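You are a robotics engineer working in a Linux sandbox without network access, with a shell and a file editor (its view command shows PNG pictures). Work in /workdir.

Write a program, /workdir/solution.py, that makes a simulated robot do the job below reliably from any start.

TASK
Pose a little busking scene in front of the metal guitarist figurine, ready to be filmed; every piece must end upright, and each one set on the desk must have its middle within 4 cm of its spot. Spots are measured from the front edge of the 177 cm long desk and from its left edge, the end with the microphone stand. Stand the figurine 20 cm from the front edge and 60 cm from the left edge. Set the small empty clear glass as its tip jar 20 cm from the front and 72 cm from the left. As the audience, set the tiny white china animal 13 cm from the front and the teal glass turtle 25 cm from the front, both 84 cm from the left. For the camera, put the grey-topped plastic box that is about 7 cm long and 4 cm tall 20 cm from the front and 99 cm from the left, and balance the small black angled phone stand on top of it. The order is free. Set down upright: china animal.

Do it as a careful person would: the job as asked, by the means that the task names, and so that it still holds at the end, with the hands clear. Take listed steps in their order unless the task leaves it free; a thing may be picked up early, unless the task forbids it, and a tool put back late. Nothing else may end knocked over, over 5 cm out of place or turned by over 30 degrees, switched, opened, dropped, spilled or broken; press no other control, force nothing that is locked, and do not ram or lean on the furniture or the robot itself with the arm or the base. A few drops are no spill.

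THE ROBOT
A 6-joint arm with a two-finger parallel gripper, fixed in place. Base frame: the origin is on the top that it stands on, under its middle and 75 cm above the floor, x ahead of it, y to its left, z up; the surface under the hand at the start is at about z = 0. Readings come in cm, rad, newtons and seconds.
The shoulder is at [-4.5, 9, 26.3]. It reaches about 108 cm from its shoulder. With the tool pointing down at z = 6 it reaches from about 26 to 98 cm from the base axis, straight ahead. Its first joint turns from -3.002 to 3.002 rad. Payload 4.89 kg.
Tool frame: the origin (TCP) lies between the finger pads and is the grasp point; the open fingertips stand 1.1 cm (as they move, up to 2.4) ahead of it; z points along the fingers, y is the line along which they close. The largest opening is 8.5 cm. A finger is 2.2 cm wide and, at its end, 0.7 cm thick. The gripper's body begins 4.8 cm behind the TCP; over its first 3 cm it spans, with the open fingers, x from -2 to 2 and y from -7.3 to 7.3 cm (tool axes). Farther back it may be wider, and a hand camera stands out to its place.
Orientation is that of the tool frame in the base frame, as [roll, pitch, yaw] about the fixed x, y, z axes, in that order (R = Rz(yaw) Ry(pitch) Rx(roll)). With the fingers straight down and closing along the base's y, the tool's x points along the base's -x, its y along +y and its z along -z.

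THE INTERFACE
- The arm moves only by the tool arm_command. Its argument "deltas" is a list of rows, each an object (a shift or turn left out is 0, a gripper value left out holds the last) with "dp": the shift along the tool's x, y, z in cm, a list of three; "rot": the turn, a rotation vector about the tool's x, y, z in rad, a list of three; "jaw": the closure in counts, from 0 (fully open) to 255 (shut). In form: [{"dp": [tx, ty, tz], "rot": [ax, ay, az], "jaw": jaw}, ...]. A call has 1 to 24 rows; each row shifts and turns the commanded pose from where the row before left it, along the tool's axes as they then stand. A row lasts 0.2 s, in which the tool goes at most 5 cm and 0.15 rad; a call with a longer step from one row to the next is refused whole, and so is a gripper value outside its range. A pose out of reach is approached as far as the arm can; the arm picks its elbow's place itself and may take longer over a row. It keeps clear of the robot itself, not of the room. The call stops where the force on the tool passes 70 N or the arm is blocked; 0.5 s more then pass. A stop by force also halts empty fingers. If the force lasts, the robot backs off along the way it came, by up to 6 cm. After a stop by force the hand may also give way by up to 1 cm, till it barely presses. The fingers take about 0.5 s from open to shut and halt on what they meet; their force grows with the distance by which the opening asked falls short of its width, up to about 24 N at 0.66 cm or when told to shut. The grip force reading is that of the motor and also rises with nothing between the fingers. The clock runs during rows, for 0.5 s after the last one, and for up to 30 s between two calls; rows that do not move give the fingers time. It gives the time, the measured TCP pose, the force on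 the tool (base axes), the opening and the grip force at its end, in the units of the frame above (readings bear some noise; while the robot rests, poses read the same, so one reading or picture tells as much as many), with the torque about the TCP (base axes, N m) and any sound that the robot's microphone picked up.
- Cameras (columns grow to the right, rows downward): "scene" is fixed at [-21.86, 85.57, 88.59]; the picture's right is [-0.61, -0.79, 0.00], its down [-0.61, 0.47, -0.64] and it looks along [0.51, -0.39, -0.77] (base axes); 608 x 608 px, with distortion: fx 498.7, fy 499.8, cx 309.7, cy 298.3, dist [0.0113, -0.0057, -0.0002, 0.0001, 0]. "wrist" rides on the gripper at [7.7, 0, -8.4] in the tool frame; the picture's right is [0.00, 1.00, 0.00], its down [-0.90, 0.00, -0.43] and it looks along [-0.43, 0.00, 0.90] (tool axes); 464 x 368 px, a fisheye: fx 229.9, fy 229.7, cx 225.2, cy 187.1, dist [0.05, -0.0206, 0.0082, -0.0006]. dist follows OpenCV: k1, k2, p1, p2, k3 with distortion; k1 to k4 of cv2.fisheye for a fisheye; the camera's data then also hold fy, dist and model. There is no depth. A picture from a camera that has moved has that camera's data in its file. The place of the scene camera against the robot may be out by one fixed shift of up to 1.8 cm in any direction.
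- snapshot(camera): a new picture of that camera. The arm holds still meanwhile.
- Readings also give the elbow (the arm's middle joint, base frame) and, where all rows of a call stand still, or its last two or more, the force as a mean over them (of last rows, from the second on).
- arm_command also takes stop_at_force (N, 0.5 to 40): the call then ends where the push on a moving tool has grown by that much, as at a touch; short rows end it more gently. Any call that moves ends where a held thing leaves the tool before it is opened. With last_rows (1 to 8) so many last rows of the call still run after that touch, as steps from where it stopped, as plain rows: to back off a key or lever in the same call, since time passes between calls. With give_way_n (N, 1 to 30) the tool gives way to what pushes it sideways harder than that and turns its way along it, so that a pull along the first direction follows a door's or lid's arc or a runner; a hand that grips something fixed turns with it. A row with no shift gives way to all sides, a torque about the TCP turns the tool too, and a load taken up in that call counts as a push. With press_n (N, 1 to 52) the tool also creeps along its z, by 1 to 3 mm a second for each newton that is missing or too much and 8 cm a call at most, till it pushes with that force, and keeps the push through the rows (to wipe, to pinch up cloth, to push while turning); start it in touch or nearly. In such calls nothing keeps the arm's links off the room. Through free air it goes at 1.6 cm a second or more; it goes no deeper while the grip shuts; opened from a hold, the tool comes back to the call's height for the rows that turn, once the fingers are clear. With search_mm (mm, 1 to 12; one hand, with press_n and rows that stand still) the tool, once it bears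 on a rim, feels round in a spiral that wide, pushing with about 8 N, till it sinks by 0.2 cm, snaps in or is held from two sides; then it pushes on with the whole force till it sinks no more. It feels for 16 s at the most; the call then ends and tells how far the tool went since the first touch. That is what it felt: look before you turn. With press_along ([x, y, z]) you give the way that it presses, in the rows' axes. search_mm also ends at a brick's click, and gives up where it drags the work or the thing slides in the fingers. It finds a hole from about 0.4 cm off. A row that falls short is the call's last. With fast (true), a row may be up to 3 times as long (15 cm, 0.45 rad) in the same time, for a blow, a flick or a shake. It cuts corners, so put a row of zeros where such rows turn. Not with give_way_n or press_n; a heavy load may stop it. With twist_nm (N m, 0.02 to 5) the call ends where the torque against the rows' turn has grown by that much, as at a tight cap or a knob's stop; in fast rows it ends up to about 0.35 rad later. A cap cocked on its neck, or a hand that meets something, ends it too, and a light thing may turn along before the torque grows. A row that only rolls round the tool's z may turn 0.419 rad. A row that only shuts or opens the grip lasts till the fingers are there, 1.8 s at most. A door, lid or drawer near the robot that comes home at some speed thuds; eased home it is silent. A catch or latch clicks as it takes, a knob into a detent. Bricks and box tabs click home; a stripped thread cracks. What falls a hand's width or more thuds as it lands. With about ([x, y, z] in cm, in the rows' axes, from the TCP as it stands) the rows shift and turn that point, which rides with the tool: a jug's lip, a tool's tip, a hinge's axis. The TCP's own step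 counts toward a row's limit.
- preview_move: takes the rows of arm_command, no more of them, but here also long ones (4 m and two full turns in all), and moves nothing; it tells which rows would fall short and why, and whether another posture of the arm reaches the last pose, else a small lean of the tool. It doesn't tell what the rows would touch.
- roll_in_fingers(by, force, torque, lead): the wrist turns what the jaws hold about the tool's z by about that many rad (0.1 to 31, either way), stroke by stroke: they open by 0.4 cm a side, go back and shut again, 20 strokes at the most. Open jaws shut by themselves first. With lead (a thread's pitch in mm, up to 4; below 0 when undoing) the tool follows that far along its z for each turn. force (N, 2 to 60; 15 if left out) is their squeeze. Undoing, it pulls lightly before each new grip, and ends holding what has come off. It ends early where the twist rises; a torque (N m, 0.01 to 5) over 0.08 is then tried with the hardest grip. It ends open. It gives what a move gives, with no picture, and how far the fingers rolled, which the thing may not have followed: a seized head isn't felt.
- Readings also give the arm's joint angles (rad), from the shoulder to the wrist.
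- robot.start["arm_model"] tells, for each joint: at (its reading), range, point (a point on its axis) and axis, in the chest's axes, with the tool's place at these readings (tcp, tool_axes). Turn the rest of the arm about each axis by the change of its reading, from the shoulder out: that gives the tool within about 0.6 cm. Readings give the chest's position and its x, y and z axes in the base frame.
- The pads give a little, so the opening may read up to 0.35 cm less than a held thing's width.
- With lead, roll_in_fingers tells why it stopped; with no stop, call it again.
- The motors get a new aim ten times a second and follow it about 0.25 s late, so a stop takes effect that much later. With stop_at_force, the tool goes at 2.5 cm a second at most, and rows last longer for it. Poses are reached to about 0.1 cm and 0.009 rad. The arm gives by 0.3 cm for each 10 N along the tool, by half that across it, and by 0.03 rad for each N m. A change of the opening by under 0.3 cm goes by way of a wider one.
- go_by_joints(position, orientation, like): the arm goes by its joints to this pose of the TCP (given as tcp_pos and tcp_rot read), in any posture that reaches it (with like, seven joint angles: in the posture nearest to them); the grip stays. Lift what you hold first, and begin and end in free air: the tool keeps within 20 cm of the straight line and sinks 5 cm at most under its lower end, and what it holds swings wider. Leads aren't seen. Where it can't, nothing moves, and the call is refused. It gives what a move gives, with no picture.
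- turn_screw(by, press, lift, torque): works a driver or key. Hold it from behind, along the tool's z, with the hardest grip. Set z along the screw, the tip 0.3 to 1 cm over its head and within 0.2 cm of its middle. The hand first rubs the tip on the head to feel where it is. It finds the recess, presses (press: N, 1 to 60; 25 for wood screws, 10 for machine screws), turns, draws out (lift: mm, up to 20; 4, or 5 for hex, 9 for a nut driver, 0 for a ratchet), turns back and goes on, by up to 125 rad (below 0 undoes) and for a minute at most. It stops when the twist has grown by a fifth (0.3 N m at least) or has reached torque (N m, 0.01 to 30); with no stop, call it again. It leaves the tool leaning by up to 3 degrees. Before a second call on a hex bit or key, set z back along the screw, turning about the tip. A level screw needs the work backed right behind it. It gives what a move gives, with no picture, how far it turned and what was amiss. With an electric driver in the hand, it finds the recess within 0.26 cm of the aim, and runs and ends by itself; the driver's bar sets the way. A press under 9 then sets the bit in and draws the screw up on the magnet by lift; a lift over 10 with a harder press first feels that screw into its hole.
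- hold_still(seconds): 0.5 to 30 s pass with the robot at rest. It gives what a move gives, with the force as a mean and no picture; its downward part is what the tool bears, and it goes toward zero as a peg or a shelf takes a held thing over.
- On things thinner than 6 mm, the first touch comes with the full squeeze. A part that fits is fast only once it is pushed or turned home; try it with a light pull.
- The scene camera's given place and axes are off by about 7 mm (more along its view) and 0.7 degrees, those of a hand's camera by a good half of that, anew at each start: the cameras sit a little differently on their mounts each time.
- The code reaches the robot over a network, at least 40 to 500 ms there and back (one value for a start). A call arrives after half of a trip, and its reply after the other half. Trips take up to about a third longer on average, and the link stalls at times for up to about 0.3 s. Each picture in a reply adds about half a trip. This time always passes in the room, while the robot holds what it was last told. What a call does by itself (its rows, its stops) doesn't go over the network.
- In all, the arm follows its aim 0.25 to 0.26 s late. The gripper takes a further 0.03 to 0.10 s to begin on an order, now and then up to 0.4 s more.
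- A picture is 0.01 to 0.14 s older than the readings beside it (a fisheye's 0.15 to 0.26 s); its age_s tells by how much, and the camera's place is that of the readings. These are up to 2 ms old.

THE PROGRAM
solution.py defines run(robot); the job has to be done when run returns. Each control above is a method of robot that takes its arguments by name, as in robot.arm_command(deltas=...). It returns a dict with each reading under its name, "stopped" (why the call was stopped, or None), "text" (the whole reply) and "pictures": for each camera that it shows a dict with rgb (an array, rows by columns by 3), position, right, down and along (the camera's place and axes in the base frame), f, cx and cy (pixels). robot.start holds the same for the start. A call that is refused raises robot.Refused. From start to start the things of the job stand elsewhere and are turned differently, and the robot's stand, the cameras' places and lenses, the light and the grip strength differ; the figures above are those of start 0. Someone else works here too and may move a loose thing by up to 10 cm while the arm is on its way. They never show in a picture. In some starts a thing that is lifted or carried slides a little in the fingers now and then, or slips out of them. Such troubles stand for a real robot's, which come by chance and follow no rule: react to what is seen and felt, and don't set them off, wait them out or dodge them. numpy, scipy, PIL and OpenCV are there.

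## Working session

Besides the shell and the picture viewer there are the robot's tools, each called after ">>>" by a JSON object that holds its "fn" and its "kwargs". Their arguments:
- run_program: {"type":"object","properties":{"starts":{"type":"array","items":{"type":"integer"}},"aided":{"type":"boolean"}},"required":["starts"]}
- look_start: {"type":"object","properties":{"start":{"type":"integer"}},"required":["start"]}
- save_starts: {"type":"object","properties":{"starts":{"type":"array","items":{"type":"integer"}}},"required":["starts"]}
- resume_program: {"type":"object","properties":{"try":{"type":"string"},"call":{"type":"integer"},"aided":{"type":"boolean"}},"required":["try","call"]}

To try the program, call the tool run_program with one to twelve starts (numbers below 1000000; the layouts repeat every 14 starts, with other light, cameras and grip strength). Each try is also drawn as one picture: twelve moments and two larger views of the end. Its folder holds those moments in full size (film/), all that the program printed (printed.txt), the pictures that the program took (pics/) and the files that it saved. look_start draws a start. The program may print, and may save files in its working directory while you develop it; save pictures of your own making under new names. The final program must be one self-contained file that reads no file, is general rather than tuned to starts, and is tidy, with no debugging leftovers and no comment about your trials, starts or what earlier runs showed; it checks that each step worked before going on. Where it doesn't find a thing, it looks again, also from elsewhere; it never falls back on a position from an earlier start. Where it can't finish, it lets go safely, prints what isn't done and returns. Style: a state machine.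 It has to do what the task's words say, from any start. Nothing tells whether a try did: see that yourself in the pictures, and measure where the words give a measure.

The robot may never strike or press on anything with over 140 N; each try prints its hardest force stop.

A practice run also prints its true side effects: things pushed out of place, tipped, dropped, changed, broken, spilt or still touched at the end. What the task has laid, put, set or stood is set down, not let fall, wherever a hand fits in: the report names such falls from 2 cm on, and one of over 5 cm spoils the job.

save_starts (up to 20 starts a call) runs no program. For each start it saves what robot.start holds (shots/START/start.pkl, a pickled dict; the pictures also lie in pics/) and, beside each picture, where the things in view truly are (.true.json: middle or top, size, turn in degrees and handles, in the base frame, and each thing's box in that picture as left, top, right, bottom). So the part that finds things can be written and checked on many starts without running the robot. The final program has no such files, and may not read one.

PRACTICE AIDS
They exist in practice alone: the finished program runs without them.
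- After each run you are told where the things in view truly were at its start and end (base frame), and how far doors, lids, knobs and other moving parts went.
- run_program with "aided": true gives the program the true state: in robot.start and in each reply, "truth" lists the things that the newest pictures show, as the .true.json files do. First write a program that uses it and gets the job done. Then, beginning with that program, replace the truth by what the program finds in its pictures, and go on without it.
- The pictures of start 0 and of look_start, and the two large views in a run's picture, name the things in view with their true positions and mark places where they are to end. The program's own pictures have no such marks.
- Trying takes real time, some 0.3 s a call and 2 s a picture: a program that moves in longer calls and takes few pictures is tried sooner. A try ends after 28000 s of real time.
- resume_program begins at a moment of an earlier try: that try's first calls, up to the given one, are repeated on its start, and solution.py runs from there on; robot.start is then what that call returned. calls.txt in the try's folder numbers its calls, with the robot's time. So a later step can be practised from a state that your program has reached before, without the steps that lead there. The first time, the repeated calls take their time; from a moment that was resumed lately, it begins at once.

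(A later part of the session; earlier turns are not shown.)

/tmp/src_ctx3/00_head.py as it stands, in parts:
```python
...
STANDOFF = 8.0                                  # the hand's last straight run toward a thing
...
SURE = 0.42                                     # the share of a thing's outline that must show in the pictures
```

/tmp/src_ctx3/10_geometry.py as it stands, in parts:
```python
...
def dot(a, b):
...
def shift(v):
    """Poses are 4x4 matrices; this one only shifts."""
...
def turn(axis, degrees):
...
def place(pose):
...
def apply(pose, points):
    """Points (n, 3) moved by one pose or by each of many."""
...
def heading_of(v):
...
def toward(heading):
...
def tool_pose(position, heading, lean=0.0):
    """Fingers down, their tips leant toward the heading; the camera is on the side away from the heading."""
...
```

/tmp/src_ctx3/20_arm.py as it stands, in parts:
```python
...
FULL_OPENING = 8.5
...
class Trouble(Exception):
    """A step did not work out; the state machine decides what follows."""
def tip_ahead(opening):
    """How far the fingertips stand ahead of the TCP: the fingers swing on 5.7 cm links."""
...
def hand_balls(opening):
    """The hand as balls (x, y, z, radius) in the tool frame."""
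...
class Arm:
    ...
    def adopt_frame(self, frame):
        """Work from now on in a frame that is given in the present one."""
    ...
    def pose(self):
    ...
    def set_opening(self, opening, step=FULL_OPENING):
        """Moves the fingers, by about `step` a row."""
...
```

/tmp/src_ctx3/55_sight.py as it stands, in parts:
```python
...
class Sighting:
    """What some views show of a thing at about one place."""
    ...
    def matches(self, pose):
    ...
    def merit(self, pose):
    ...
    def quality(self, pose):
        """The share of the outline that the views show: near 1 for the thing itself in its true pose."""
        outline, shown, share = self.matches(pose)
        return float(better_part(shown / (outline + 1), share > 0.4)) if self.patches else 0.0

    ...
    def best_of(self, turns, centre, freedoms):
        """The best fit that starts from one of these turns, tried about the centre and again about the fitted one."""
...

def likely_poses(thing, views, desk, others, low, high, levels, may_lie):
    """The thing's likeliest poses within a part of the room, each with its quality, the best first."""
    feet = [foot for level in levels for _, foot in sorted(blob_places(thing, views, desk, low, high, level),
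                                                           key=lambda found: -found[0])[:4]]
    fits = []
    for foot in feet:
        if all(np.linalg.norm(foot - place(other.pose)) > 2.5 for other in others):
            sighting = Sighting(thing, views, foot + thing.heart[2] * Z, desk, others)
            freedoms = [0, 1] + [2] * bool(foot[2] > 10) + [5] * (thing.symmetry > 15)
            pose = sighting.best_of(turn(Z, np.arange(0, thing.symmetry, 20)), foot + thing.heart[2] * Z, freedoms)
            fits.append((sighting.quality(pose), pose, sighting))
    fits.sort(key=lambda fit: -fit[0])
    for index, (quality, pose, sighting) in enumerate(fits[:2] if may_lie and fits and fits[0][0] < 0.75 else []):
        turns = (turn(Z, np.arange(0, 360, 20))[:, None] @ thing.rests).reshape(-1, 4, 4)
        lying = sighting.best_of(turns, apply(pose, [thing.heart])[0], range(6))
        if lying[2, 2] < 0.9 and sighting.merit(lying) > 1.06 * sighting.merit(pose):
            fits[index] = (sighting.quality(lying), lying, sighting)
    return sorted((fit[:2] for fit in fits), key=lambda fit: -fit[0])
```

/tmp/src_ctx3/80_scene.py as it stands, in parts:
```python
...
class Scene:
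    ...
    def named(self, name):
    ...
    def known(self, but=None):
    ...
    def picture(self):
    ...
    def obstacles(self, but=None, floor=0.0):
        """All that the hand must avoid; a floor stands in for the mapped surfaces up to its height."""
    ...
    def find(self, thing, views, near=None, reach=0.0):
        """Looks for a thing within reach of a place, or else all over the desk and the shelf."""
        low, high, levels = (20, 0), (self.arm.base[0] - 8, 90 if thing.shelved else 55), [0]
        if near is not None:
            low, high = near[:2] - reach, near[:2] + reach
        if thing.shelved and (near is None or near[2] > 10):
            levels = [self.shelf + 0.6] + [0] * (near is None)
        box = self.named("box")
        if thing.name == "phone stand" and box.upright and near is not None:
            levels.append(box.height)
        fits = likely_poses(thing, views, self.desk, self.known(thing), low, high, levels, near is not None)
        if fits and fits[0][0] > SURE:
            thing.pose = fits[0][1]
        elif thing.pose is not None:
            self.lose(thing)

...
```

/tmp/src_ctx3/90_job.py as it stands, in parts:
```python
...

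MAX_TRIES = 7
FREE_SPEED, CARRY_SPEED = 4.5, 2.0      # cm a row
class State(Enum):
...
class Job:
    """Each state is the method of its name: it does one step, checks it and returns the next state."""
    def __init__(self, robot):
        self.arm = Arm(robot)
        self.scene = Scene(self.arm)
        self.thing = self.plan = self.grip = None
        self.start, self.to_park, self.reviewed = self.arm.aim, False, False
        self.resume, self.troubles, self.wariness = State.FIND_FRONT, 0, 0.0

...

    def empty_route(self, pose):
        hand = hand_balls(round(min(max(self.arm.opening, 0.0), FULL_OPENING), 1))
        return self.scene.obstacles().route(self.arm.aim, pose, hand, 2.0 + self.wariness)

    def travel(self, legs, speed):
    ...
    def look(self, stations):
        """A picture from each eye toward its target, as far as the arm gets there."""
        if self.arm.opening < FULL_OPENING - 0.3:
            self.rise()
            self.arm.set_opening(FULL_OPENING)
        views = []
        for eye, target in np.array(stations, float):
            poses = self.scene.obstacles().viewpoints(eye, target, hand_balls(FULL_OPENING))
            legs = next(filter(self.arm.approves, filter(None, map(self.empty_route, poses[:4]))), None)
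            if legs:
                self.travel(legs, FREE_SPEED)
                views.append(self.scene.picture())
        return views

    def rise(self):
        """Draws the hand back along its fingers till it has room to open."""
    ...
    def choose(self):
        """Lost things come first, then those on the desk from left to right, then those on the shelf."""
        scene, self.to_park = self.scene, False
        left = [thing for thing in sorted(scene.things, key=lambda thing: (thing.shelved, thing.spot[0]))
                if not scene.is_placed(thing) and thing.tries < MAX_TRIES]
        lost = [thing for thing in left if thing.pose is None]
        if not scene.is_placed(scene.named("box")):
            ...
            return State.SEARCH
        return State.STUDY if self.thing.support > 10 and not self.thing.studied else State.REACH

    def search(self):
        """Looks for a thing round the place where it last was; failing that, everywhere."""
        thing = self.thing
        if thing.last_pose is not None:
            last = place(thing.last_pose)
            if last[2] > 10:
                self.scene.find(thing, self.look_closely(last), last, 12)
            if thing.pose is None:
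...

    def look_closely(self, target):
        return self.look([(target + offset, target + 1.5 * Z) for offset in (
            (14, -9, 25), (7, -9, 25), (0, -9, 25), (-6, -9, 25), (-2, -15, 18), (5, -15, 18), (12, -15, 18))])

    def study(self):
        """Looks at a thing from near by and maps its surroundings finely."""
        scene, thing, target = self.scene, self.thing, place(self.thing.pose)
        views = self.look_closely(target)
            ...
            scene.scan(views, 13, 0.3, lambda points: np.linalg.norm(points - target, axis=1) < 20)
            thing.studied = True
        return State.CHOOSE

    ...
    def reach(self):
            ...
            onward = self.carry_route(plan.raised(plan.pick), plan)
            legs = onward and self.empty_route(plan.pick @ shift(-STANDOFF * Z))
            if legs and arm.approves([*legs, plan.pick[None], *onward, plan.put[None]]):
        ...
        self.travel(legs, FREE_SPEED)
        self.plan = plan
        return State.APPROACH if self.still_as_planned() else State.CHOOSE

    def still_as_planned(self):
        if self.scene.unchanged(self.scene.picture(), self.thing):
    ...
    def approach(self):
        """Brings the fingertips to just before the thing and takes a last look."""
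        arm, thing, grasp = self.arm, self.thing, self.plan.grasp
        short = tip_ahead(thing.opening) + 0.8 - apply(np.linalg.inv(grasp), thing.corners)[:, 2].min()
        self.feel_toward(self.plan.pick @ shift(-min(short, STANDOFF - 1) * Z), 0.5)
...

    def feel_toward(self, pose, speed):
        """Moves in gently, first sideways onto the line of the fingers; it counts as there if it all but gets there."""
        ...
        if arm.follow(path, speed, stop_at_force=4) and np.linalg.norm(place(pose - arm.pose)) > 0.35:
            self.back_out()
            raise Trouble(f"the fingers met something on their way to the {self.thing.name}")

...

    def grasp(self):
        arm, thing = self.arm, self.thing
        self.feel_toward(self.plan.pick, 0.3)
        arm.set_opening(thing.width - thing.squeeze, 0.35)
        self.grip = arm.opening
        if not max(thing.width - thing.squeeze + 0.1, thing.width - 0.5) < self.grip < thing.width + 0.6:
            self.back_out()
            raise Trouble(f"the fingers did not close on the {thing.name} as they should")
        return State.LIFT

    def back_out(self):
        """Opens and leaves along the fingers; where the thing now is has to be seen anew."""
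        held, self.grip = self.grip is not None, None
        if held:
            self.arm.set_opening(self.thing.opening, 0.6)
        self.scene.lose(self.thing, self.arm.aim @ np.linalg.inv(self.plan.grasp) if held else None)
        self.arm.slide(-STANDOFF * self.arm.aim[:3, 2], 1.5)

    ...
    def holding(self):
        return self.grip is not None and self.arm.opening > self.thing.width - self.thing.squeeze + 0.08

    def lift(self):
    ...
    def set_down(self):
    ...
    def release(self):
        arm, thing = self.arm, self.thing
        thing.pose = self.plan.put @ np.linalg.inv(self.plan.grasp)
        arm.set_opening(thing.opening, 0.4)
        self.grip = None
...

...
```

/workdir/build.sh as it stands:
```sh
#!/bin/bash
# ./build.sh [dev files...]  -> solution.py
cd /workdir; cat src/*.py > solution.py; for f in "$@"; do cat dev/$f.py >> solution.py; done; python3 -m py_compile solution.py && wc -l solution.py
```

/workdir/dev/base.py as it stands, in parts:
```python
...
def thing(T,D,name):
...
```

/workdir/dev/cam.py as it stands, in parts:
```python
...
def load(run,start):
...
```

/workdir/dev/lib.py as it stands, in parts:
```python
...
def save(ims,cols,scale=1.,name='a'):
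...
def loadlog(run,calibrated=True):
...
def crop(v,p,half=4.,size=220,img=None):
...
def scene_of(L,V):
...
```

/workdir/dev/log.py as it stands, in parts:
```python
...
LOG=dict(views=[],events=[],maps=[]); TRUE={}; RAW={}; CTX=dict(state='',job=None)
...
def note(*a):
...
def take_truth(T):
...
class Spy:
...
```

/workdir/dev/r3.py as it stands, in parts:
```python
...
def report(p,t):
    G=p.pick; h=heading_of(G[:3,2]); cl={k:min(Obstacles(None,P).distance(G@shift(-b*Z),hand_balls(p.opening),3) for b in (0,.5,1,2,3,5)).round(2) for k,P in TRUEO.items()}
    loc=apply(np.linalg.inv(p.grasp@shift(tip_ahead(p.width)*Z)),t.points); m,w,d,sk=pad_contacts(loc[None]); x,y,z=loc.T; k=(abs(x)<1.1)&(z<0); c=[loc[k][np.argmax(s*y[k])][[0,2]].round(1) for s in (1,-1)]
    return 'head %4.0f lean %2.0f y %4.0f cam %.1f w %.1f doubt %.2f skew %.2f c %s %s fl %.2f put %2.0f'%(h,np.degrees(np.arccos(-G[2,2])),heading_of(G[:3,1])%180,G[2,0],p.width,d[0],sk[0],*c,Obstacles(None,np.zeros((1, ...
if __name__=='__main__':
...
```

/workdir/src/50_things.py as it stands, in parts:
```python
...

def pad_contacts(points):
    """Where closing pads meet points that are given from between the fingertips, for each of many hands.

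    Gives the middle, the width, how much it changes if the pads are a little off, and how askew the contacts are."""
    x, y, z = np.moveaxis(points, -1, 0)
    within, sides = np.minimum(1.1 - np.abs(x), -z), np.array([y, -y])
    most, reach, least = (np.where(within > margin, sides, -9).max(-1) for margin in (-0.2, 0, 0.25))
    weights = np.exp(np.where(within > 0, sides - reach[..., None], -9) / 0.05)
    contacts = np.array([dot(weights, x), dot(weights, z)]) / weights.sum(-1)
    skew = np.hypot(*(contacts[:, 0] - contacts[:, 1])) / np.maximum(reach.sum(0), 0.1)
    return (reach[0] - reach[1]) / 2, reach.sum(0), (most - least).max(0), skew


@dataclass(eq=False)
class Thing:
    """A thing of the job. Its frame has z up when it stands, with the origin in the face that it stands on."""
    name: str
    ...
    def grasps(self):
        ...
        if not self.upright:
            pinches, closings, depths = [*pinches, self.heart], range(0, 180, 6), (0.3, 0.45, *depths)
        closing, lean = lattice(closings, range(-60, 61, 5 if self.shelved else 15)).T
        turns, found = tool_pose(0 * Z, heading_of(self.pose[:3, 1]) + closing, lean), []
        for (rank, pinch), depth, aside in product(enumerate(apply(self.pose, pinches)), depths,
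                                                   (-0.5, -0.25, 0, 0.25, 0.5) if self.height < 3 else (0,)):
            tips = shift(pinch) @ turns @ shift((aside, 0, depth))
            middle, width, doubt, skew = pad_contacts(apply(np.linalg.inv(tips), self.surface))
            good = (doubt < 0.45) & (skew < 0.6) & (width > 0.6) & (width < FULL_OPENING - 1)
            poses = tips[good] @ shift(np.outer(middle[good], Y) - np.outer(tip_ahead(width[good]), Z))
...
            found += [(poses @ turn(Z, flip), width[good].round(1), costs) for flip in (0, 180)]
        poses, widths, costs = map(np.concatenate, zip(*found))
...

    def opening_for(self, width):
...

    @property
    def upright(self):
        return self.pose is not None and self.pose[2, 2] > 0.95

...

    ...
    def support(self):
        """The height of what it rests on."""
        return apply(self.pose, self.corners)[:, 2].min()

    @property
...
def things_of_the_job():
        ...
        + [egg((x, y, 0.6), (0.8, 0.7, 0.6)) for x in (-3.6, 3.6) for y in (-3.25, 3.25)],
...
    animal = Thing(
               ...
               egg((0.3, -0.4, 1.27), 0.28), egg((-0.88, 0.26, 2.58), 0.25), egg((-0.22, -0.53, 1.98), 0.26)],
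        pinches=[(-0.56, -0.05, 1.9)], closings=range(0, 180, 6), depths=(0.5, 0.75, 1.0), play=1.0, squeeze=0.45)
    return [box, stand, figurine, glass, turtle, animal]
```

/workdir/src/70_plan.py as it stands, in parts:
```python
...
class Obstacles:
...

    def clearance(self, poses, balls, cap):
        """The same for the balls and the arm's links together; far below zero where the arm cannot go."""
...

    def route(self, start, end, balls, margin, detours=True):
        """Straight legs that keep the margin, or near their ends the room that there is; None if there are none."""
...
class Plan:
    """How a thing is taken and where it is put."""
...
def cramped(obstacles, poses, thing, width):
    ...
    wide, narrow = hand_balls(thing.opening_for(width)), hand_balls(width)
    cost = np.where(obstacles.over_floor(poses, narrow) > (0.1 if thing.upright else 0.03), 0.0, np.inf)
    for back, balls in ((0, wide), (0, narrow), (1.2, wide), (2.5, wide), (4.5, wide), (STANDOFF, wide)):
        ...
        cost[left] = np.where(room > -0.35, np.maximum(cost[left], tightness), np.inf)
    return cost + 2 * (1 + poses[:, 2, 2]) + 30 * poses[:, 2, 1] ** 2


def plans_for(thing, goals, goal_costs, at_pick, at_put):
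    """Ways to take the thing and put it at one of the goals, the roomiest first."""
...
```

```bash
cd /workdir && python3 - <<'EOF'
p='src/50_things.py'; s=open(p).read()
s=s.replace("range(0, 180, 6), (0.3, 0.45, *depths)","range(0, 180, 6), (0.5, *depths)")
s=s.replace('''        turns, found = tool_pose(0 * Z, heading_of(self.pose[:3, 1]) + closing, lean), []
''','''        turns, found = tool_pose(0 * Z, heading_of(self.pose[:3, 1]) + closing, lean), []
        lowest, surface = self.support + 0.08 + 1.1 * np.abs(turns[:, 2, 0]), self.surface
''')
s=s.replace("product(enumerate(apply(self.pose, pinches)), depths,","product(enumerate(apply(self.pose, pinches)), set(depths),")
s=s.replace('''            middle, width, doubt, skew = pad_contacts(apply(np.linalg.inv(tips), self.surface))
''','''            short = np.maximum(lowest - place(tips)[:, 2], 0) / -turns[:, 2, 2]
            tips = tips @ shift(np.outer(-short, Z))
            middle, width, doubt, skew = pad_contacts(apply(np.linalg.inv(tips), surface))
''')
s=s.replace('''            costs = 0.3 * rank + 3 * (max(depths) - depth) + 3 * aside ** 2 + 4 * doubt[good] + 8 * skew[good] ** 2
            found += [(poses @ turn(Z, flip), width[good].round(1), costs) for flip in (0, 180)]''','''            costs = 0.3 * rank + 3 * (max(depths) - depth + short) + 3 * aside ** 2 + 4 * doubt + 8 * skew ** 2
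            found += [(poses @ turn(Z, flip), width[good].round(1), costs[good]) for flip in (0, 180)]''')
s=s.replace('''        return apply(self.pose, self.corners)[:, 2].min()
''','''        lowest = apply(self.pose, self.corners)[:, 2].min()
        return lowest if lowest > 1 else 0.0
''')
s=s.replace("pinches=[(x, 0, 0.9) for x in (0, 0.4, 0.8)], closings=(90,), depths=(0.0, 0.15, 0.3, 0.45, 0.6),\n        squeeze=2.3)","pinches=[(x, 0, 0.9) for x in (0, -0.4, 0.4)], closings=(90,), depths=(0.1, 0.35, 0.8), squeeze=2.3)")
s=s.replace("depths=(0.5, 0.75, 1.0), play=1.0","depths=(0.5, 0.75, 1.0), play=0.9")
open(p,'w').write(s)

p='src/70_plan.py'; s=open(p).read()
s=s.replace('''    def clearance(self, poses, balls, cap):''','''    def pushed(self, poses, width, opening):
        """How far the fingers would push what is in their way as they move in to poses close together."""
        near = self.tree.data[self.tree.query_ball_point(place(poses).mean(0), opening / 2 + 3)]
        x, y, z = np.moveaxis(apply(np.linalg.inv(poses), near), -1, 0)
        hit = (np.abs(x) < 1.1) & (np.abs(y) > width / 2) & (np.abs(y) < opening / 2 + 0.7)
        return np.where(hit, tip_ahead(opening) - z, 0).max(-1, initial=0)

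    def clearance(self, poses, balls, cap):''')
s=s.replace("(0.1 if thing.upright else 0.03)","0.03")
s=s.replace('''    return cost + 2 * (1 + poses[:, 2, 2]) + 30 * poses[:, 2, 1] ** 2
''','''    touching = np.flatnonzero(np.isfinite(cost) & (cost > 3))
    if len(touching):
        cost[touching] += 8 * obstacles.pushed(poses[touching], width, thing.opening_for(width))
    x_up, y_up, z_up = poses[:, 2, :3].T
    return cost + 4 * np.minimum(x_up, 0) ** 2 + 30 * y_up ** 2 + 2 * (1 + z_up)
''')
open(p,'w').write(s)

p='src/80_scene.py'; s=open(p).read()
s=s.replace('''    @property
    def shelf(self):''','''    def drop_specks(self, thing):
        """Stereo makes up small specks beside a thing that has been painted out."""
        raised = self.surfaces[:, 2] > thing.support + 0.8
        near = np.flatnonzero(raised & (cKDTree(thing.surface).query(self.surfaces)[0] < 3))
        counts = cKDTree(self.surfaces[raised]).query_ball_point(self.surfaces[near], 1.5, return_length=True)
        self.surfaces = np.delete(self.surfaces, near[counts < 45], 0)

    @property
    def shelf(self):''')
open(p,'w').write(s)
EOF
cd dev; sed -i 's/    return S,S.named(D\[.name.\])/    S.drop_specks(S.named(D["name"])); return S,S.named(D["name"])/' lib.py; python3 r3.py
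```

```text
013_start0_animal_0.pkl [60.05 73.01 25.35] 8 6s
   head  149 lean 35 y   59 cam 0.6 w 1.6 doubt 0.16 skew 0.57 c [-0.3 -0.1] [ 0.3 -0.6] fl 0.72 put 35 riser -0.30 mon 0.81 pipe 3.00
   head  155 lean 50 y   65 cam 0.8 w 1.7 doubt 0.11 skew 0.31 c [-0.6 -0.3] [-0.7 -0. ] fl 0.22 put 50 riser -0.44 mon 0.56 pipe 3.00
013_start2_animal_0.pkl [50.05 72.01 25.6 ] 8 14s
   head  122 lean 40 y   32 cam 0.6 w 1.5 doubt 0.06 skew 0.17 c [ 0.3 -0.6] [ 0.2 -0.6] fl 0.65 put 40 riser 0.82 mon 3.00 pipe 0.24
   head  116 lean 40 y   26 cam 0.6 w 1.5 doubt 0.03 skew 0.16 c [ 0.4 -0.5] [ 0.2 -0.7] fl 0.65 put 40 riser 0.99 mon 3.00 pipe 0.19
013_start2_animal_6.pkl [56.05 76.83 26.96] 3 12s
   head  104 lean 35 y   14 cam -0.6 w 2.7 doubt 0.02 skew 0.15 c [ 0.9 -0.3] [ 0.6 -0.5] fl 0.46 put 35 riser 0.35 mon 0.91 pipe 1.57
013_start2_turtle_0.pkl [82.07 75.19 24.18] 8 1s
   head -168 lean 40 y  102 cam 0.6 w 6.9 doubt 0.03 skew 0.01 c [-0.3 -0. ] [ 0.2 -0. ] fl 0.13 put 40 riser 3.00 mon 0.48 pipe 3.00
   head -168 lean 40 y  102 cam 0.6 w 6.9 doubt 0.03 skew 0.01 c [-0.3 -0.1] [ 0.2 -0.1] fl 0.09 put 40 riser 3.00 mon 0.46 pipe 3.00
013_start9_animal_0.pkl [60.04 72.87 25.46] 6 6s
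   head  155 lean 55 y   65 cam 0.8 w 1.7 doubt 0.11 skew 0.50 c [-0.4 -0.3] [ 0.6 -0.8] fl 0.08 put 55 riser -0.30 mon 1.06 pipe 3.00
   head  155 lean 55 y   65 cam 0.8 w 1.7 doubt 0.10 skew 0.58 c [-1. -0.] [-0.1 -0.5] fl 0.92 put 55 riser -0.38 mon 0.99 pipe 3.00
015_start14_animal_0.pkl [60.15 72.95 25.41] 8 5s
   head  155 lean 55 y   65 cam 0.8 w 1.7 doubt 0.10 skew 0.58 c [-1. -0.] [-0.1 -0.5] fl 0.92 put 55 riser -0.26 mon 0.92 pipe 3.00
   head  155 lean 50 y   65 cam 0.8 w 1.6 doubt 0.19 skew 0.56 c [-1.  -0.1] [-0.1 -0.5] fl 0.93 put 50 riser -0.29 mon 0.72 pipe 3.00
015_start14_animal_14.pkl [63.17 72.99 25.45] 8 11s
   head   91 lean 40 y    1 cam 0.6 w 2.8 doubt 0.13 skew 0.08 c [-0.6 -0. ] [-1.  -0.1] fl 0.27 put 40 riser 1.26 mon 3.00 pipe 3.00
   head   97 lean 40 y    7 cam 0.6 w 2.8 doubt 0.15 skew 0.02 c [-0.8 -0.1] [-0.9 -0. ] fl 0.27 put 40 riser 1.63 mon 3.00 pipe 3.00
015_start14_animal_28.pkl [62.28 72.68 25.93] 3 17s
   head   91 lean 20 y    1 cam -0.3 w 2.8 doubt 0.00 skew 0.04 c [ 0.7 -0.7] [ 0.8 -0.8] fl 0.08 put 20 riser 1.00 mon 1.75 pipe 3.00
015_start14_turtle_0.pkl [82.13 75.16 24.1 ] 8 2s
   head -168 lean 40 y  102 cam 0.6 w 6.9 doubt 0.03 skew 0.01 c [-0.3 -0. ] [ 0.2 -0. ] fl 0.13 put 40 riser 3.00 mon 0.54 pipe 3.00
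   head -168 lean 40 y  102 cam 0.6 w 6.9 doubt 0.03 skew 0.01 c [-0.3 -0.1] [ 0.2 -0.1] fl 0.09 put 40 riser 3.00 mon 0.52 pipe 3.00
015_start17_animal_0.pkl [60.13 72.92 25.45] 8 8s
   head  150 lean 35 y   60 cam 0.6 w 1.6 doubt 0.16 skew 0.57 c [-0.3 -0.1] [ 0.3 -0.6] fl 0.72 put 35 riser -0.24 mon 0.82 pipe 3.00
   head  150 lean 50 y   60 cam 0.8 w 1.7 doubt 0.23 skew 0.28 c [-0.4 -0.3] [-0.5 -0. ] fl 0.08 put 50 riser -0.33 mon 1.58 pipe 3.00
015_start17_turtle_0.pkl [82.06 75.17 24.14] 8 2s
   head -168 lean 40 y  102 cam 0.6 w 6.9 doubt 0.03 skew 0.01 c [ 0.2 -0. ] [ 0.2 -0. ] fl 0.13 put 40 riser 3.00 mon 0.75 pipe 3.00
   head -168 lean 40 y  102 cam 0.6 w 6.9 doubt 0.04 skew 0.01 c [ 0.2 -0.1] [ 0.2 -0.1] fl 0.09 put 40 riser 3.00 mon 0.72 pipe 3.00
```

```bash
cd /workdir && python3 - <<'EOF'
p='src/50_things.py'; s=open(p).read()
a=s.index('def pad_contacts'); b=s.index('@dataclass(eq=False)')
s=s[:a]+'''def pad_contacts(points):
    """Where closing pads meet points that are given from between the fingertips, for each of many hands.

    Gives the middle, the width and the fault of the grip: contacts that are askew, or at the edges of the pads."""
    x, y, z = np.moveaxis(points, -1, 0)
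    within, sides = np.minimum(1.1 - np.abs(x), -z), np.array([y, -y])
    most, reach, least = (np.where(within > margin, sides, -9).max(-1) for margin in (-0.2, 0, 0.25))
    weights = np.exp(np.where(within > 0, sides - reach[..., None], -9) / 0.06)
    across, along, inside = (dot(weights, values) / weights.sum(-1) for values in (x, z, within))
    width, doubt = reach.sum(0), (most - least).max(0)
    skew = np.hypot(across[0] - across[1], along[0] - along[1]) / np.maximum(width, 0.1)
    fault = 4 * doubt + 8 * skew ** 2 + 3 * np.maximum(0.5 - inside, 0).sum(0)
    return (reach[0] - reach[1]) / 2, width, np.where((doubt < 0.45) & (skew < 0.6), fault, np.inf)


'''+s[b:]
s=s.replace("middle, width, doubt, skew = pad","middle, width, fault = pad")
s=s.replace("good = (doubt < 0.45) & (skew < 0.6) & (width","good = np.isfinite(fault) & (width")
s=s.replace("+ 3 * aside ** 2 + 4 * doubt + 8 * skew ** 2","+ 3 * aside ** 2 + fault + width")
open(p,'w').write(s)
p='src/70_plan.py'; s=open(p).read()
a=s.index("    touching = "); b=s.index("def plans_for")
s=s[:a]+'''    x_up, y_up, z_up = poses[:, 2, :3].T
    close = np.flatnonzero(np.isfinite(cost) & (cost > 3))
    if len(close):
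        cost[close] += 10 * z_up[close] ** 2 * obstacles.pushed(poses[close], width, thing.opening_for(width))
    return cost + 4 * np.minimum(x_up, 0) ** 2 + 30 * y_up ** 2 + 2 * (1 + z_up)


'''+s[b:]
open(p,'w').write(s)
EOF
cd dev; sed -i 's/m,w,d,sk=pad_contacts(loc\[None\])/m,w,d=pad_contacts(loc[None]); pn=apply(np.linalg.inv(p.grasp@shift(tip_ahead(p.width)*Z)),[t.parts[0].mean(0)])[0]/; s/doubt %.2f skew %.2f c/fault %.2f head %s c/; s/d\[0\],sk\[0\]/d[0],pn[[0,2]].round(1)/' r3.py; python3 r3.py
```

```text
013_start0_animal_0.pkl [60.05 73.01 25.35] 8 7s
   head  149 lean 40 y   59 cam 0.6 w 1.7 fault 5.91 head [ 0.7 -0.6] c [-0.2 -0. ] [ 0.6 -0.6] fl 0.49 put 40 riser -0.16 mon 1.19 pipe 3.00
   head  155 lean 50 y   65 cam 0.8 w 1.7 fault 2.09 head [ 0.4 -1.1] c [-0.6 -0.3] [-0.7 -0. ] fl 0.22 put 50 riser -0.44 mon 0.56 pipe 3.00
013_start2_animal_0.pkl [50.05 72.01 25.6 ] 8 14s
   head  116 lean 40 y   26 cam 0.6 w 1.5 fault 0.29 head [ 0.3 -0.7] c [ 0.4 -0.5] [ 0.2 -0.7] fl 0.65 put 40 riser 0.99 mon 3.00 pipe 0.19
   head  122 lean 40 y   32 cam 0.6 w 1.5 fault 0.44 head [ 0.3 -0.7] c [ 0.3 -0.6] [ 0.2 -0.6] fl 0.65 put 40 riser 0.82 mon 3.00 pipe 0.24
013_start2_animal_6.pkl [56.05 76.83 26.96] 3 15s
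   head  110 lean 30 y   20 cam -0.5 w 2.7 fault 0.92 head [ 0.4 -0.3] c [ 0.5 -0.2] [ 0.2 -0.6] fl 0.23 put 30 riser 0.16 mon 0.69 pipe 2.14
013_start2_turtle_0.pkl [82.07 75.19 24.18] 8 1s
   head -168 lean 40 y  102 cam 0.6 w 6.9 fault 0.95 head [ 1.2 -2.2] c [-0.3 -0.1] [ 0.2 -0.1] fl 0.09 put 40 riser 3.00 mon 0.46 pipe 3.00
   head -168 lean 40 y  102 cam 0.6 w 6.9 fault 0.95 head [ 1.2 -2.2] c [-0.3 -0.1] [ 0.2 -0.1] fl 0.09 put 40 riser 3.00 mon 0.46 pipe 3.00
013_start9_animal_0.pkl [60.04 72.87 25.46] 8 5s
   head  155 lean 55 y   65 cam 0.8 w 1.7 fault 3.34 head [ 0.7 -0.9] c [-0.4 -0.3] [ 0.6 -0.8] fl 0.08 put 55 riser -0.30 mon 1.06 pipe 3.00
   head  149 lean 40 y   59 cam 0.6 w 1.7 fault 5.91 head [ 0.7 -0.6] c [-0.2 -0. ] [ 0.6 -0.6] fl 0.49 put 40 riser -0.21 mon 1.39 pipe 3.00
015_start14_animal_0.pkl [60.15 72.95 25.41] 8 6s
   head  149 lean 40 y   59 cam 0.6 w 1.7 fault 5.91 head [ 0.7 -0.6] c [-0.2 -0. ] [ 0.6 -0.6] fl 0.49 put 40 riser -0.08 mon 1.32 pipe 3.00
   head  155 lean 50 y   65 cam 0.8 w 1.7 fault 2.16 head [ 0.2 -1.1] c [-0.8 -0.3] [-0.9 -0. ] fl 0.41 put 50 riser -0.46 mon 0.64 pipe 3.00
015_start14_animal_14.pkl [63.17 72.99 25.45] 8 10s
   head  121 lean 40 y   31 cam 0.6 w 1.8 fault 2.02 head [-0.1 -1.1] c [-1.  -0.2] [-1.1 -0. ] fl 0.59 put 40 riser 2.07 mon 3.00 pipe 3.00
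   head  121 lean 40 y   31 cam 0.6 w 1.8 fault 2.02 head [-0.1 -1.1] c [-1.  -0.2] [-1.1 -0. ] fl 0.59 put 40 riser 2.07 mon 3.00 pipe 3.00
015_start14_animal_28.pkl [62.28 72.68 25.93] 3 15s
   head   91 lean 20 y    1 cam -0.3 w 2.8 fault 0.01 head [-1.1 -0.5] c [ 0.5 -0.6] [ 0.6 -0.7] fl 0.08 put 20 riser 1.00 mon 2.02 pipe 3.00
015_start14_turtle_0.pkl [82.13 75.16 24.1 ] 8 1s
   head -168 lean 40 y  102 cam 0.6 w 6.9 fault 0.95 head [ 1.2 -2.2] c [-0.3 -0.1] [ 0.2 -0.1] fl 0.09 put 40 riser 3.00 mon 0.52 pipe 3.00
   head -168 lean 40 y  102 cam 0.6 w 6.9 fault 0.95 head [ 1.2 -2.2] c [-0.3 -0.1] [ 0.2 -0.1] fl 0.09 put 40 riser 3.00 mon 0.52 pipe 3.00
015_start17_animal_0.pkl [60.13 72.92 25.45] 8 4s
   head  150 lean 40 y   60 cam 0.6 w 1.7 fault 5.91 head [ 0.7 -0.6] c [-0.2 -0. ] [ 0.6 -0.6] fl 0.49 put 40 riser -0.09 mon 1.19 pipe 3.00
   head  150 lean 40 y   60 cam 0.6 w 1.7 fault 5.91 head [ 0.7 -0.6] c [-0.2 -0. ] [ 0.6 -0.6] fl 0.49 put 40 riser -0.09 mon 1.19 pipe 3.00
015_start17_turtle_0.pkl [82.06 75.17 24.14] 8 1s
   head -168 lean 40 y  102 cam 0.6 w 6.9 fault 1.44 head [ 1.5 -1.9] c [ 0.2 -0. ] [ 0.2 -0. ] fl 0.13 put 40 riser 3.00 mon 0.75 pipe 3.00
   head -168 lean 40 y  102 cam 0.6 w 6.9 fault 1.44 head [ 1.5 -1.9] c [ 0.2 -0. ] [ 0.2 -0. ] fl 0.13 put 40 riser 3.00 mon 0.75 pipe 3.00
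```

```bash
cd /workdir && for r in 013_start0 013_start9 013_start2 015_start17; do echo $r; grep -E "animal" runs/$r/events.txt | grep -E "> (LIFT|CARRY|SET_DOWN|RELEASE)" | cut -c1-170; grep -E "plan pick" runs/$r/events.txt | tail -1 | cut -c1-200; grep -E "OTHER-MOVED" runs/$r/events.txt | grep -v "jack plug" | head; done; grep -n "" runs/015_start17/calls.txt | sed -n '1,5p'; awk '{print}' runs/015_start17/calls.txt | grep -n -E " (38[0-9]|50[0-9])\.[0-9]" | head
```

```text
013_start0
 711.8   197 grasp     -> LIFT china animal open 1.53 F [-0.4, -0.1, 0.3] at [-0.03  0.05  0.02] tilt 9
 714.0   197 lift      -> CARRY china animal open 1.53 F [-0.1, -0.1, 0.2] at [ 0.62 -0.58  1.63] tilt 9
 726.3   198 carry     -> SET_DOWN china animal open 1.53 F [-0.7, -0.6, 0.7] at [1.05 0.06 1.83] tilt 9
 730.1   198 set_down  -> RELEASE china animal open 1.53 F [0.5, -0.3, 0.5] at [ 0.13  0.1  -0.03] tilt 9
 701.9   197 reach     plan pick [60.44 72.14 28.43] z [-0.37  0.33 -0.87] x [ 0.64 -0.58 -0.5 ] inobj [ 0.44 -0.86  3.13] put [84.89 12.62  3.13] z [-0.5   0.02 -0.87]
013_start9
 786.1   196 grasp     -> LIFT china animal open 1.6 F [0.7, -0.1, -0.2] at [-0.04 -0.02  0.04] tilt 7
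 788.3   196 lift      -> CARRY china animal open 1.6 F [0.3, -0.5, 0.2] at [ 0.49 -0.36  1.56] tilt 7
 800.9   197 carry     -> SET_DOWN china animal open 1.6 F [0.2, -0.4, -0.7] at [0.46 0.03 1.25] tilt 7
 804.1   197 set_down  -> RELEASE china animal open 1.6 F [0.3, 0.0, 0.7] at [-0.14 -0.03 -0.05] tilt 7
 775.6   196 reach     plan pick [60.26 72.33 28.4 ] z [-0.25  0.23 -0.94] x [ 0.7  -0.63 -0.34] inobj [ 0.2  -0.65  3.1 ] put [84.57 12.63  3.1 ] z [-0.34  0.01 -0.94]
013_start2
 588.6   183 reach     plan pick [50.75 71.15 28.42] z [-0.35  0.23 -0.91] x [ 0.76 -0.49 -0.42] inobj [-1.02 -0.68  3.12] put [85.1  12.46  3.12] z [-0.42  0.04 -0.91]
015_start17
 540.8   173 grasp     -> LIFT china animal open 1.36 F [-0.9, 0.4, 0.2] at [-0.01 -0.    0.12] tilt 11
 542.8   173 lift      -> CARRY china animal open 1.36 F [0.8, -0.1, -0.3] at [ 0.91 -0.56  1.67] tilt 11
 554.7   173 carry     -> SET_DOWN china animal open 1.36 F [0.1, -0.7, 0.0] at [ 1.19 -0.05  1.58] tilt 11
 558.0   173 set_down  -> RELEASE china animal open 1.36 F [-0.6, 0.2, -0.6] at [ 0.16 -0.06  0.21] tilt 11
 532.7   172 reach     plan pick [60.18 72.3  28.67] z [-0.5   0.29 -0.82] x [ 0.71 -0.41 -0.57] inobj [ 0.77 -0.82  3.22] put [85.07 12.68  3.22] z [-0.57 -0.   -0.82]
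1:1 1.2 s arm_command
2:2 1.4 s snapshot
3:3 6.9 s arm_command
4:4 8.9 s arm_command
5:5 9.1 s snapshot
187:187 381.8 s arm_command
188:188 382.0 s snapshot
244:244 502.6 s arm_command
245:245 502.7 s snapshot
```

```bash
cd /workdir && python3 - <<'EOF'
p='src/55_sight.py'; s=open(p).read()
s=s.replace("share > 0.4)","share > 0.2)")
a=s.index("    for index, (quality, pose, sighting) in enumerate(fits[:2]"); b=s.index("    return sorted((fit[:2]")
s=s[:a]+'''    for index, (_, pose, sighting) in enumerate(fits[:2] if may_lie and fits and fits[0][0] < 0.75 else []):
        turns = (turn(Z, np.arange(0, 360, 20))[:, None] @ thing.rests).reshape(-1, 4, 4)
        lying = sighting.best_of(turns, apply(pose, [thing.heart])[0], range(6))
        hovering = np.abs(apply(lying, thing.corners)[:, 2].min() - levels).min()
        if (lying[2, 2] < 0.9 and hovering < 1.5 and sighting.merit(lying) > 1.06 * sighting.merit(pose)
                and sighting.quality(lying) > 1.2 * SURE):
            fits[index] = (sighting.quality(lying), lying, sighting)
'''+s[b:]
open(p,'w').write(s)

p='src/80_scene.py'; s=open(p).read()
s=s.replace("low, high, levels, near is not None)","low, high, levels,\n                            near is not None and thing.topples)")
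open(p,'w').write(s)

p='src/90_job.py'; s=open(p).read()
s=s.replace("MAX_TRIES = 7","MAX_TRIES = 10")
s=s.replace("self.thing = self.plan = self.grip = None","self.thing = self.plan = self.grip = self.asked = None")
s=s.replace('''    def empty_route(self, pose):
        hand = hand_balls(round(min(max(self.arm.opening, 0.0), FULL_OPENING), 1))
        return self.scene.obstacles().route(self.arm.aim, pose, hand, 2.0 + self.wariness)
''','''    def empty_route(self, pose, opening=FULL_OPENING):
        return self.scene.obstacles().route(self.arm.aim, pose, hand_balls(opening), 2.0 + self.wariness)
''')
s=s.replace('''        scene, self.to_park = self.scene, False
''','''        scene = self.scene
''')
s=s.replace('''        return State.STUDY if self.thing.support > 10 and not self.thing.studied else State.REACH
''','''        thing = self.thing
        self.to_park = thing.support > 10 and not thing.upright
        return State.REACH if thing.studied or thing.upright and thing.support < 10 else State.STUDY
''')
s=s.replace('''        return self.look([(target + offset, target + 1.5 * Z) for offset in (
            (14, -9, 25), (7, -9, 25), (0, -9, 25), (-6, -9, 25), (-2, -15, 18), (5, -15, 18), (12, -15, 18))])
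''','''        """Pictures of a place on the shelf from before it, or of one on the desk from all round."""
        offsets = 9 * toward(np.arange(0, 360, 60)) + (15 + self.thing.radius) * Z
        if target[2] > 10:
            offsets = (14, -9, 25), (7, -9, 25), (0, -9, 25), (-6, -9, 25), (-2, -15, 18), (5, -15, 18), (12, -15, 18)
        return self.look([(target + offset, target) for offset in offsets])
''')
s=s.replace("self.look_closely(last), last, 12)","self.look_closely(last + 1.5 * Z), last, 12)")
s=s.replace("scene, thing, target = self.scene, self.thing, place(self.thing.pose)","scene, thing, target = self.scene, self.thing, self.thing.centre")
s=s.replace('''            thing.studied = True
''','''            scene.drop_specks(thing)
            thing.studied = True
''')
s=s.replace('''        self.rise()
        arm.set_opening(thing.opening)
        goals''','''        self.rise()
        goals''')
s=s.replace("self.empty_route(plan.pick @ shift(-STANDOFF * Z))","self.empty_route(plan.pick @ shift(-STANDOFF * Z), plan.opening)")
s=s.replace('''        self.travel(legs, FREE_SPEED)
        self.plan = plan
''','''        self.plan = plan
        arm.set_opening(plan.opening)
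        self.travel(legs, FREE_SPEED)
''')
s=s.replace("tip_ahead(thing.opening) + 0.8","tip_ahead(self.plan.opening) + 0.8")
s=s.replace('''            self.back_out()
            raise Trouble(f"the fingers met''','''            self.thing.failed += (self.plan.grasp,)
            self.back_out()
            raise Trouble(f"the fingers met''')
a=s.index("    def grasp(self):"); b=s.index("    def back_out")
s=s[:a]+'''    def grasp(self):
        """Closes in small steps till the fingers halt on the thing."""
        arm, thing, plan = self.arm, self.thing, self.plan
        self.feel_toward(plan.pick, 0.3)
        for self.asked in np.maximum(plan.width - thing.squeeze - np.array([0, 0.35, 0.7]), 0.4):
            arm.set_opening(self.asked, 0.35)
            if arm.opening > self.asked + 0.5 * thing.squeeze:
                break
        self.grip = arm.opening
        if not self.holding or abs(self.grip - plan.width) > 0.8:
            thing.failed += (plan.grasp,)
            self.back_out()
            raise Trouble(f"the fingers did not close on the {thing.name} as they should")
        return State.LIFT

'''+s[b:]
s=s.replace("self.arm.set_opening(self.thing.opening, 0.6)","self.arm.set_opening(self.plan.opening, 0.6)")
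s=s.replace("self.arm.opening > self.thing.width - self.thing.squeeze + 0.08","self.arm.opening > self.asked + 0.1")
s=s.replace('''        thing.pose = self.plan.put @ np.linalg.inv(self.plan.grasp)
        arm.set_opening(thing.opening, 0.4)''','''        thing.pose, thing.studied = self.plan.put @ np.linalg.inv(self.plan.grasp), False
        arm.set_opening(self.plan.opening, 0.4)''')
open(p,'w').write(s)
EOF
grep -n "thing.opening\b\|thing.width" src/*.py; cat > dev/r7.py <<'EOF'
from lib import *
for r in ('015_start14','015_start17'):
    L,V=loadlog(r); S=scene_of(L,V); R=[v for v in V if v.state=='review']; W=R[:4]
    for t in S.things: t.pose=W[0].belief.get(t.name)
    for t in S.known():
        if t.support<10:
            c=place(t.pose); box=S.named('box'); t0=time.time()
            f=likely_poses(t,W,S.desk,S.known(t),c[:2]-5,c[:2]+5,[0,4.1] if t.name=='phone stand' else [0],t.topples)
            print(r,t.name,'%.0fs'%(time.time()-t0),' | '.join('%.2f (%.1f,%.1f,%.1f)%s'%(q,*place(p),'' if p[2,2]>.95 else ' LYING') for q,p in f[:3]),Sighting(t,W,t.centre,S.desk,S.known(t)).matches(t.pose)[2])
    ims=[crop(v,(99,20,5),7,300)[0] for v in W]; del V
save(ims,4)
EOF
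cd dev; python3 r7.py
```

```text
015_start14 box 1s 0.86 (99.9,20.0,0.0) | 0.84 (99.9,20.0,0.0) | 0.84 (99.9,20.0,0.0) [0.28 0.26 0.23 0.22]
015_start14 phone stand 1s 0.61 (99.9,19.8,4.1) [1. 1. 1. 1.]
015_start14 guitarist figurine 3s 0.66 (59.9,20.0,0.0) | 0.66 (59.8,20.0,0.0) [1.   0.6  0.95 0.95]
015_start14 glass 0s 0.79 (72.8,19.8,0.0) [1. 1. 1. 1.]
015_start14 turtle 1s 0.78 (84.5,24.2,0.0) [1. 1. 1. 1.]
015_start17 box 1s 0.91 (99.6,19.8,0.0) | 0.87 (99.6,19.8,0.0) [0.16 0.24 0.32 0.26]
015_start17 phone stand 3s 0.69 (99.9,19.8,4.1) | 0.09 (93.9,20.5,4.1) [1. 1. 1. 1.]
015_start17 guitarist figurine 2s 0.67 (60.5,20.3,0.0) [1.   0.67 1.   0.94]
015_start17 glass 0s 0.80 (72.8,19.8,0.0) [1.   1.   1.   0.99]
015_start17 turtle 1s 0.78 (84.3,24.6,0.0) [1. 1. 1. 1.]
015_start17 china animal 1s 0.87 (84.8,12.4,0.0) [1. 1. 1. 1.]
```

View /workdir/pics/a.png

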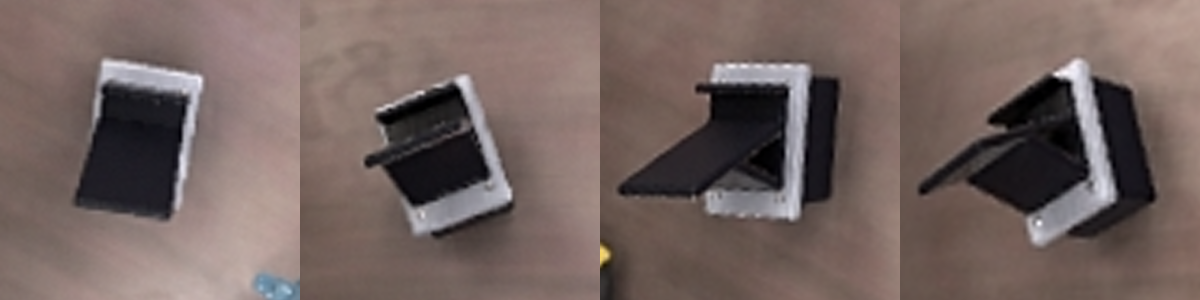

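```bash
cd /workdir && sed -i 's/share > 0.2)) if self.patches/share > max(0.5 * share.max(), 0.1))) if self.patches/' src/55_sight.py
cat > dev/inject.py <<'EOF'

# ======== experiment harness: state from an earlier log
def inject(robot,run,cachef):
    L=pickle.load(open(f'/workdir/runs/{run}/log.pkl','rb')); D=pickle.load(open(f'/workdir/cache/{cachef}.pkl','rb'))
    spy=Spy(robot); spy.start=dict(robot.start,arm_model=L['start']['arm_model']); spy.start['chest position']=L['start']['chest position']
    LOG['F']=L['F']; LOG['start']=L['start']; job=CTX['job']=Job(spy); job.arm.adopt_frame(L['F']); S=job.scene
    S.desk,S.surfaces,S.mount=D['desk'],D['surfaces'],L['mount']; S.calibrate=lambda:None
    for o in S.things: o.pose=D['poses'][o.name]
    t=job.thing=S.named(D['name']); S.drop_specks(t); t.studied=True; job.resume=State.CHOOSE; take_truth(robot.start.get('truth'))
    return job,t
def states(job,state,until):
    while state not in until:
        try: state=getattr(job,state.name.lower())()
        except Trouble as e: job.troubles+=1; state=State.RECOVER
    return state
def raw(name):
    x=RAW[name]; return place(np.linalg.inv(LOG['F'])@shift(x['centre'])).round(2),round(x['yaw'],1),x['tilt']
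EOF
cat > dev/e1.py <<'EOF'
def run(robot):
    job,t=inject(robot,'015_start17','015_start17_animal_0'); arm,S=job.arm,job.scene
    job.scene.picture(); print([k for k in RAW])
    rn=[k for k in RAW if 'ris' in k or 'acryl' in k][0]
    arm.set_opening(2.6)
    for head,lean,aside,depth in ((150,40,-.5,.5),(155,50,-.25,1.),(155,50,-.5,.75),(155,55,-.25,.5),(149,35,0,.5),(155,50,0,.75)):
        t.pose=np.linalg.inv(LOG['F'])@TRUE[t.name][0]@shift([.05,-.05,.08])
        tips=tool_pose(apply(t.pose,t.pinches)[0],head+180,-lean)@shift([aside,0,depth]); m,w,f=pad_contacts(apply(np.linalg.inv(tips[None]),t.surface)); w=round(w[0],1)
        G=tips@shift([0,m[0],-tip_ahead(w)]); job.plan=Plan(np.linalg.inv(t.pose)@G,G,G,None,w,t.opening_for(w)); note('EXP',head,lean,aside,depth,'w',w,'fault',f[0],'x',G[:3,0],raw(rn),raw('small china animal'))
        arm.set_opening(job.plan.opening); job.travel(job.empty_route(G@shift(-STANDOFF*Z),job.plan.opening),FREE_SPEED)
        if job.approach() is not State.GRASP: t.pose=G@np.linalg.inv(job.plan.grasp); job.feel_toward(G@shift(-3*Z),.5)
        try:
            job.grasp(); S.picture(); note('  gripped',raw(rn),raw('small china animal')); job.lift(); S.picture(); note('  lifted',raw(rn),raw('small china animal')); job.set_down(); job.release()
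        except Trouble as e: S.picture()
        note('  after',raw(rn),raw('small china animal'))
        if TRUE[t.name][1]>20: break
    pickle.dump(LOG,open('log.pkl','wb'))
EOF
./build.sh log inject e1
```

```text
1610 solution.py
```

>>> {"fn": "resume_program", "kwargs": {"try": "015_start17", "call": 188, "aided": true}}

```text
start 17: the program ran to its end; ended at 530 s after 83 calls; force stops 0; side effects: none; picture: runs/016_start17/film.png
truly, at the start (base frame, cm): guitarist figurine middle [9.7, 65.8, 8.9], turned -172.0 degrees; desk front strip top [0.5, 50.0, 0.0], turned -90.0 degrees; small glass middle [9.6, 46.4, 1.8], turned -78.0 degrees; small china animal middle [59.0, 77.0, 26.7], turned -90.0 degrees; project box middle [18.5, 36.8, 2.1], turned -1.0 degrees; phone stand middle [19.8, 48.3, 3.3], turned -141.0 degrees; teal glass turtle middle [61.5, 53.8, 26.8], turned -78.0 degrees
truly, at the end (base frame, cm): guitarist figurine middle [5.3, 76.3, 8.9], turned -164.0 degrees; desk front strip top [0.5, 50.0, 0.0], turned -90.0 degrees; small glass middle [5.9, 64.2, 1.8], turned -68.0 degrees; small china animal middle [58.7, 77.6, 26.7], turned -108.0 degrees; project box middle [5.8, 37.4, 2.1], turned 20.0 degrees; phone stand middle [5.7, 37.3, 7.4], turned -160.0 degrees; teal glass turtle middle [11.3, 51.8, 2.6], turned -50.0 degrees; brass turtle middle [59.9, 65.6, 25.7], turned -86.0 degrees; plastic case lid middle [64.2, 73.2, 26.7], turned -82.0 degrees; small plastic case middle [64.2, 73.2, 26.0], turned -82.0 degrees; acrylic riser middle [58.1, 82.1, 26.9], turned -85.0 degrees; monitor power button middle [62.8, 58.5, 33.1], slid to -0.0 (shut 0.0, open 0.2); copper pipe middle [57.5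, 90.2, 30.7], turned -90.0 degrees; charger cable plug middle [58.4, 54.3, 11.3], turned -93.0 degrees; volume knob middle [54.4, 73.0, 5.2], turned to 0.0 degrees (shut 0.0, open 270.0); dark wooden turtle middle [66.7, 44.8, 27.2], turned 96.0 degrees
truly, parts that move: left control key slides from 0 (shut) to 4 (open) mm: -0 at the start, -0 to -0 on the way, -0 at the end; system key slides from 0 (shut) to 4 (open) mm: -0 at the start, -0 to -0 on the way, -0 at the end; microphone turns from -25 (shut) to 25 (open) degrees: 0 at the start, 0 to 0 on the way, 0 at the end; left shift key slides from 0 (shut) to 4 (open) mm: -0 at the start, -0 to -0 on the way, -0 at the end; left alt key slides from 0 (shut) to 4 (open) mm: -0 at the start, -0 to -0 on the way, -0 at the end; caps lock key slides from 0 (shut) to 4 (open) mm: -0 at the start, -0 to -0 on the way, -0 at the end; z key slides from 0 (shut) to 4 (open) mm: -0 at the start, -0 to -0 on the way, -0 at the end; space key slides from 0 (shut) to 4 (open) mm: -0 at the start, -0 to -0 on the way, -0 at the end
['guitarist figurine', 'desk front strip', 'small glass', 'small china animal', 'project box', 'phone stand', 'teal glass turtle', 'grey eraser', 'brass turtle', 'monitor power button', 'acrylic riser', 'plastic case lid', 'small plastic case', 'orange lip balm', 'finned heat sink', 'copper pipe']
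```

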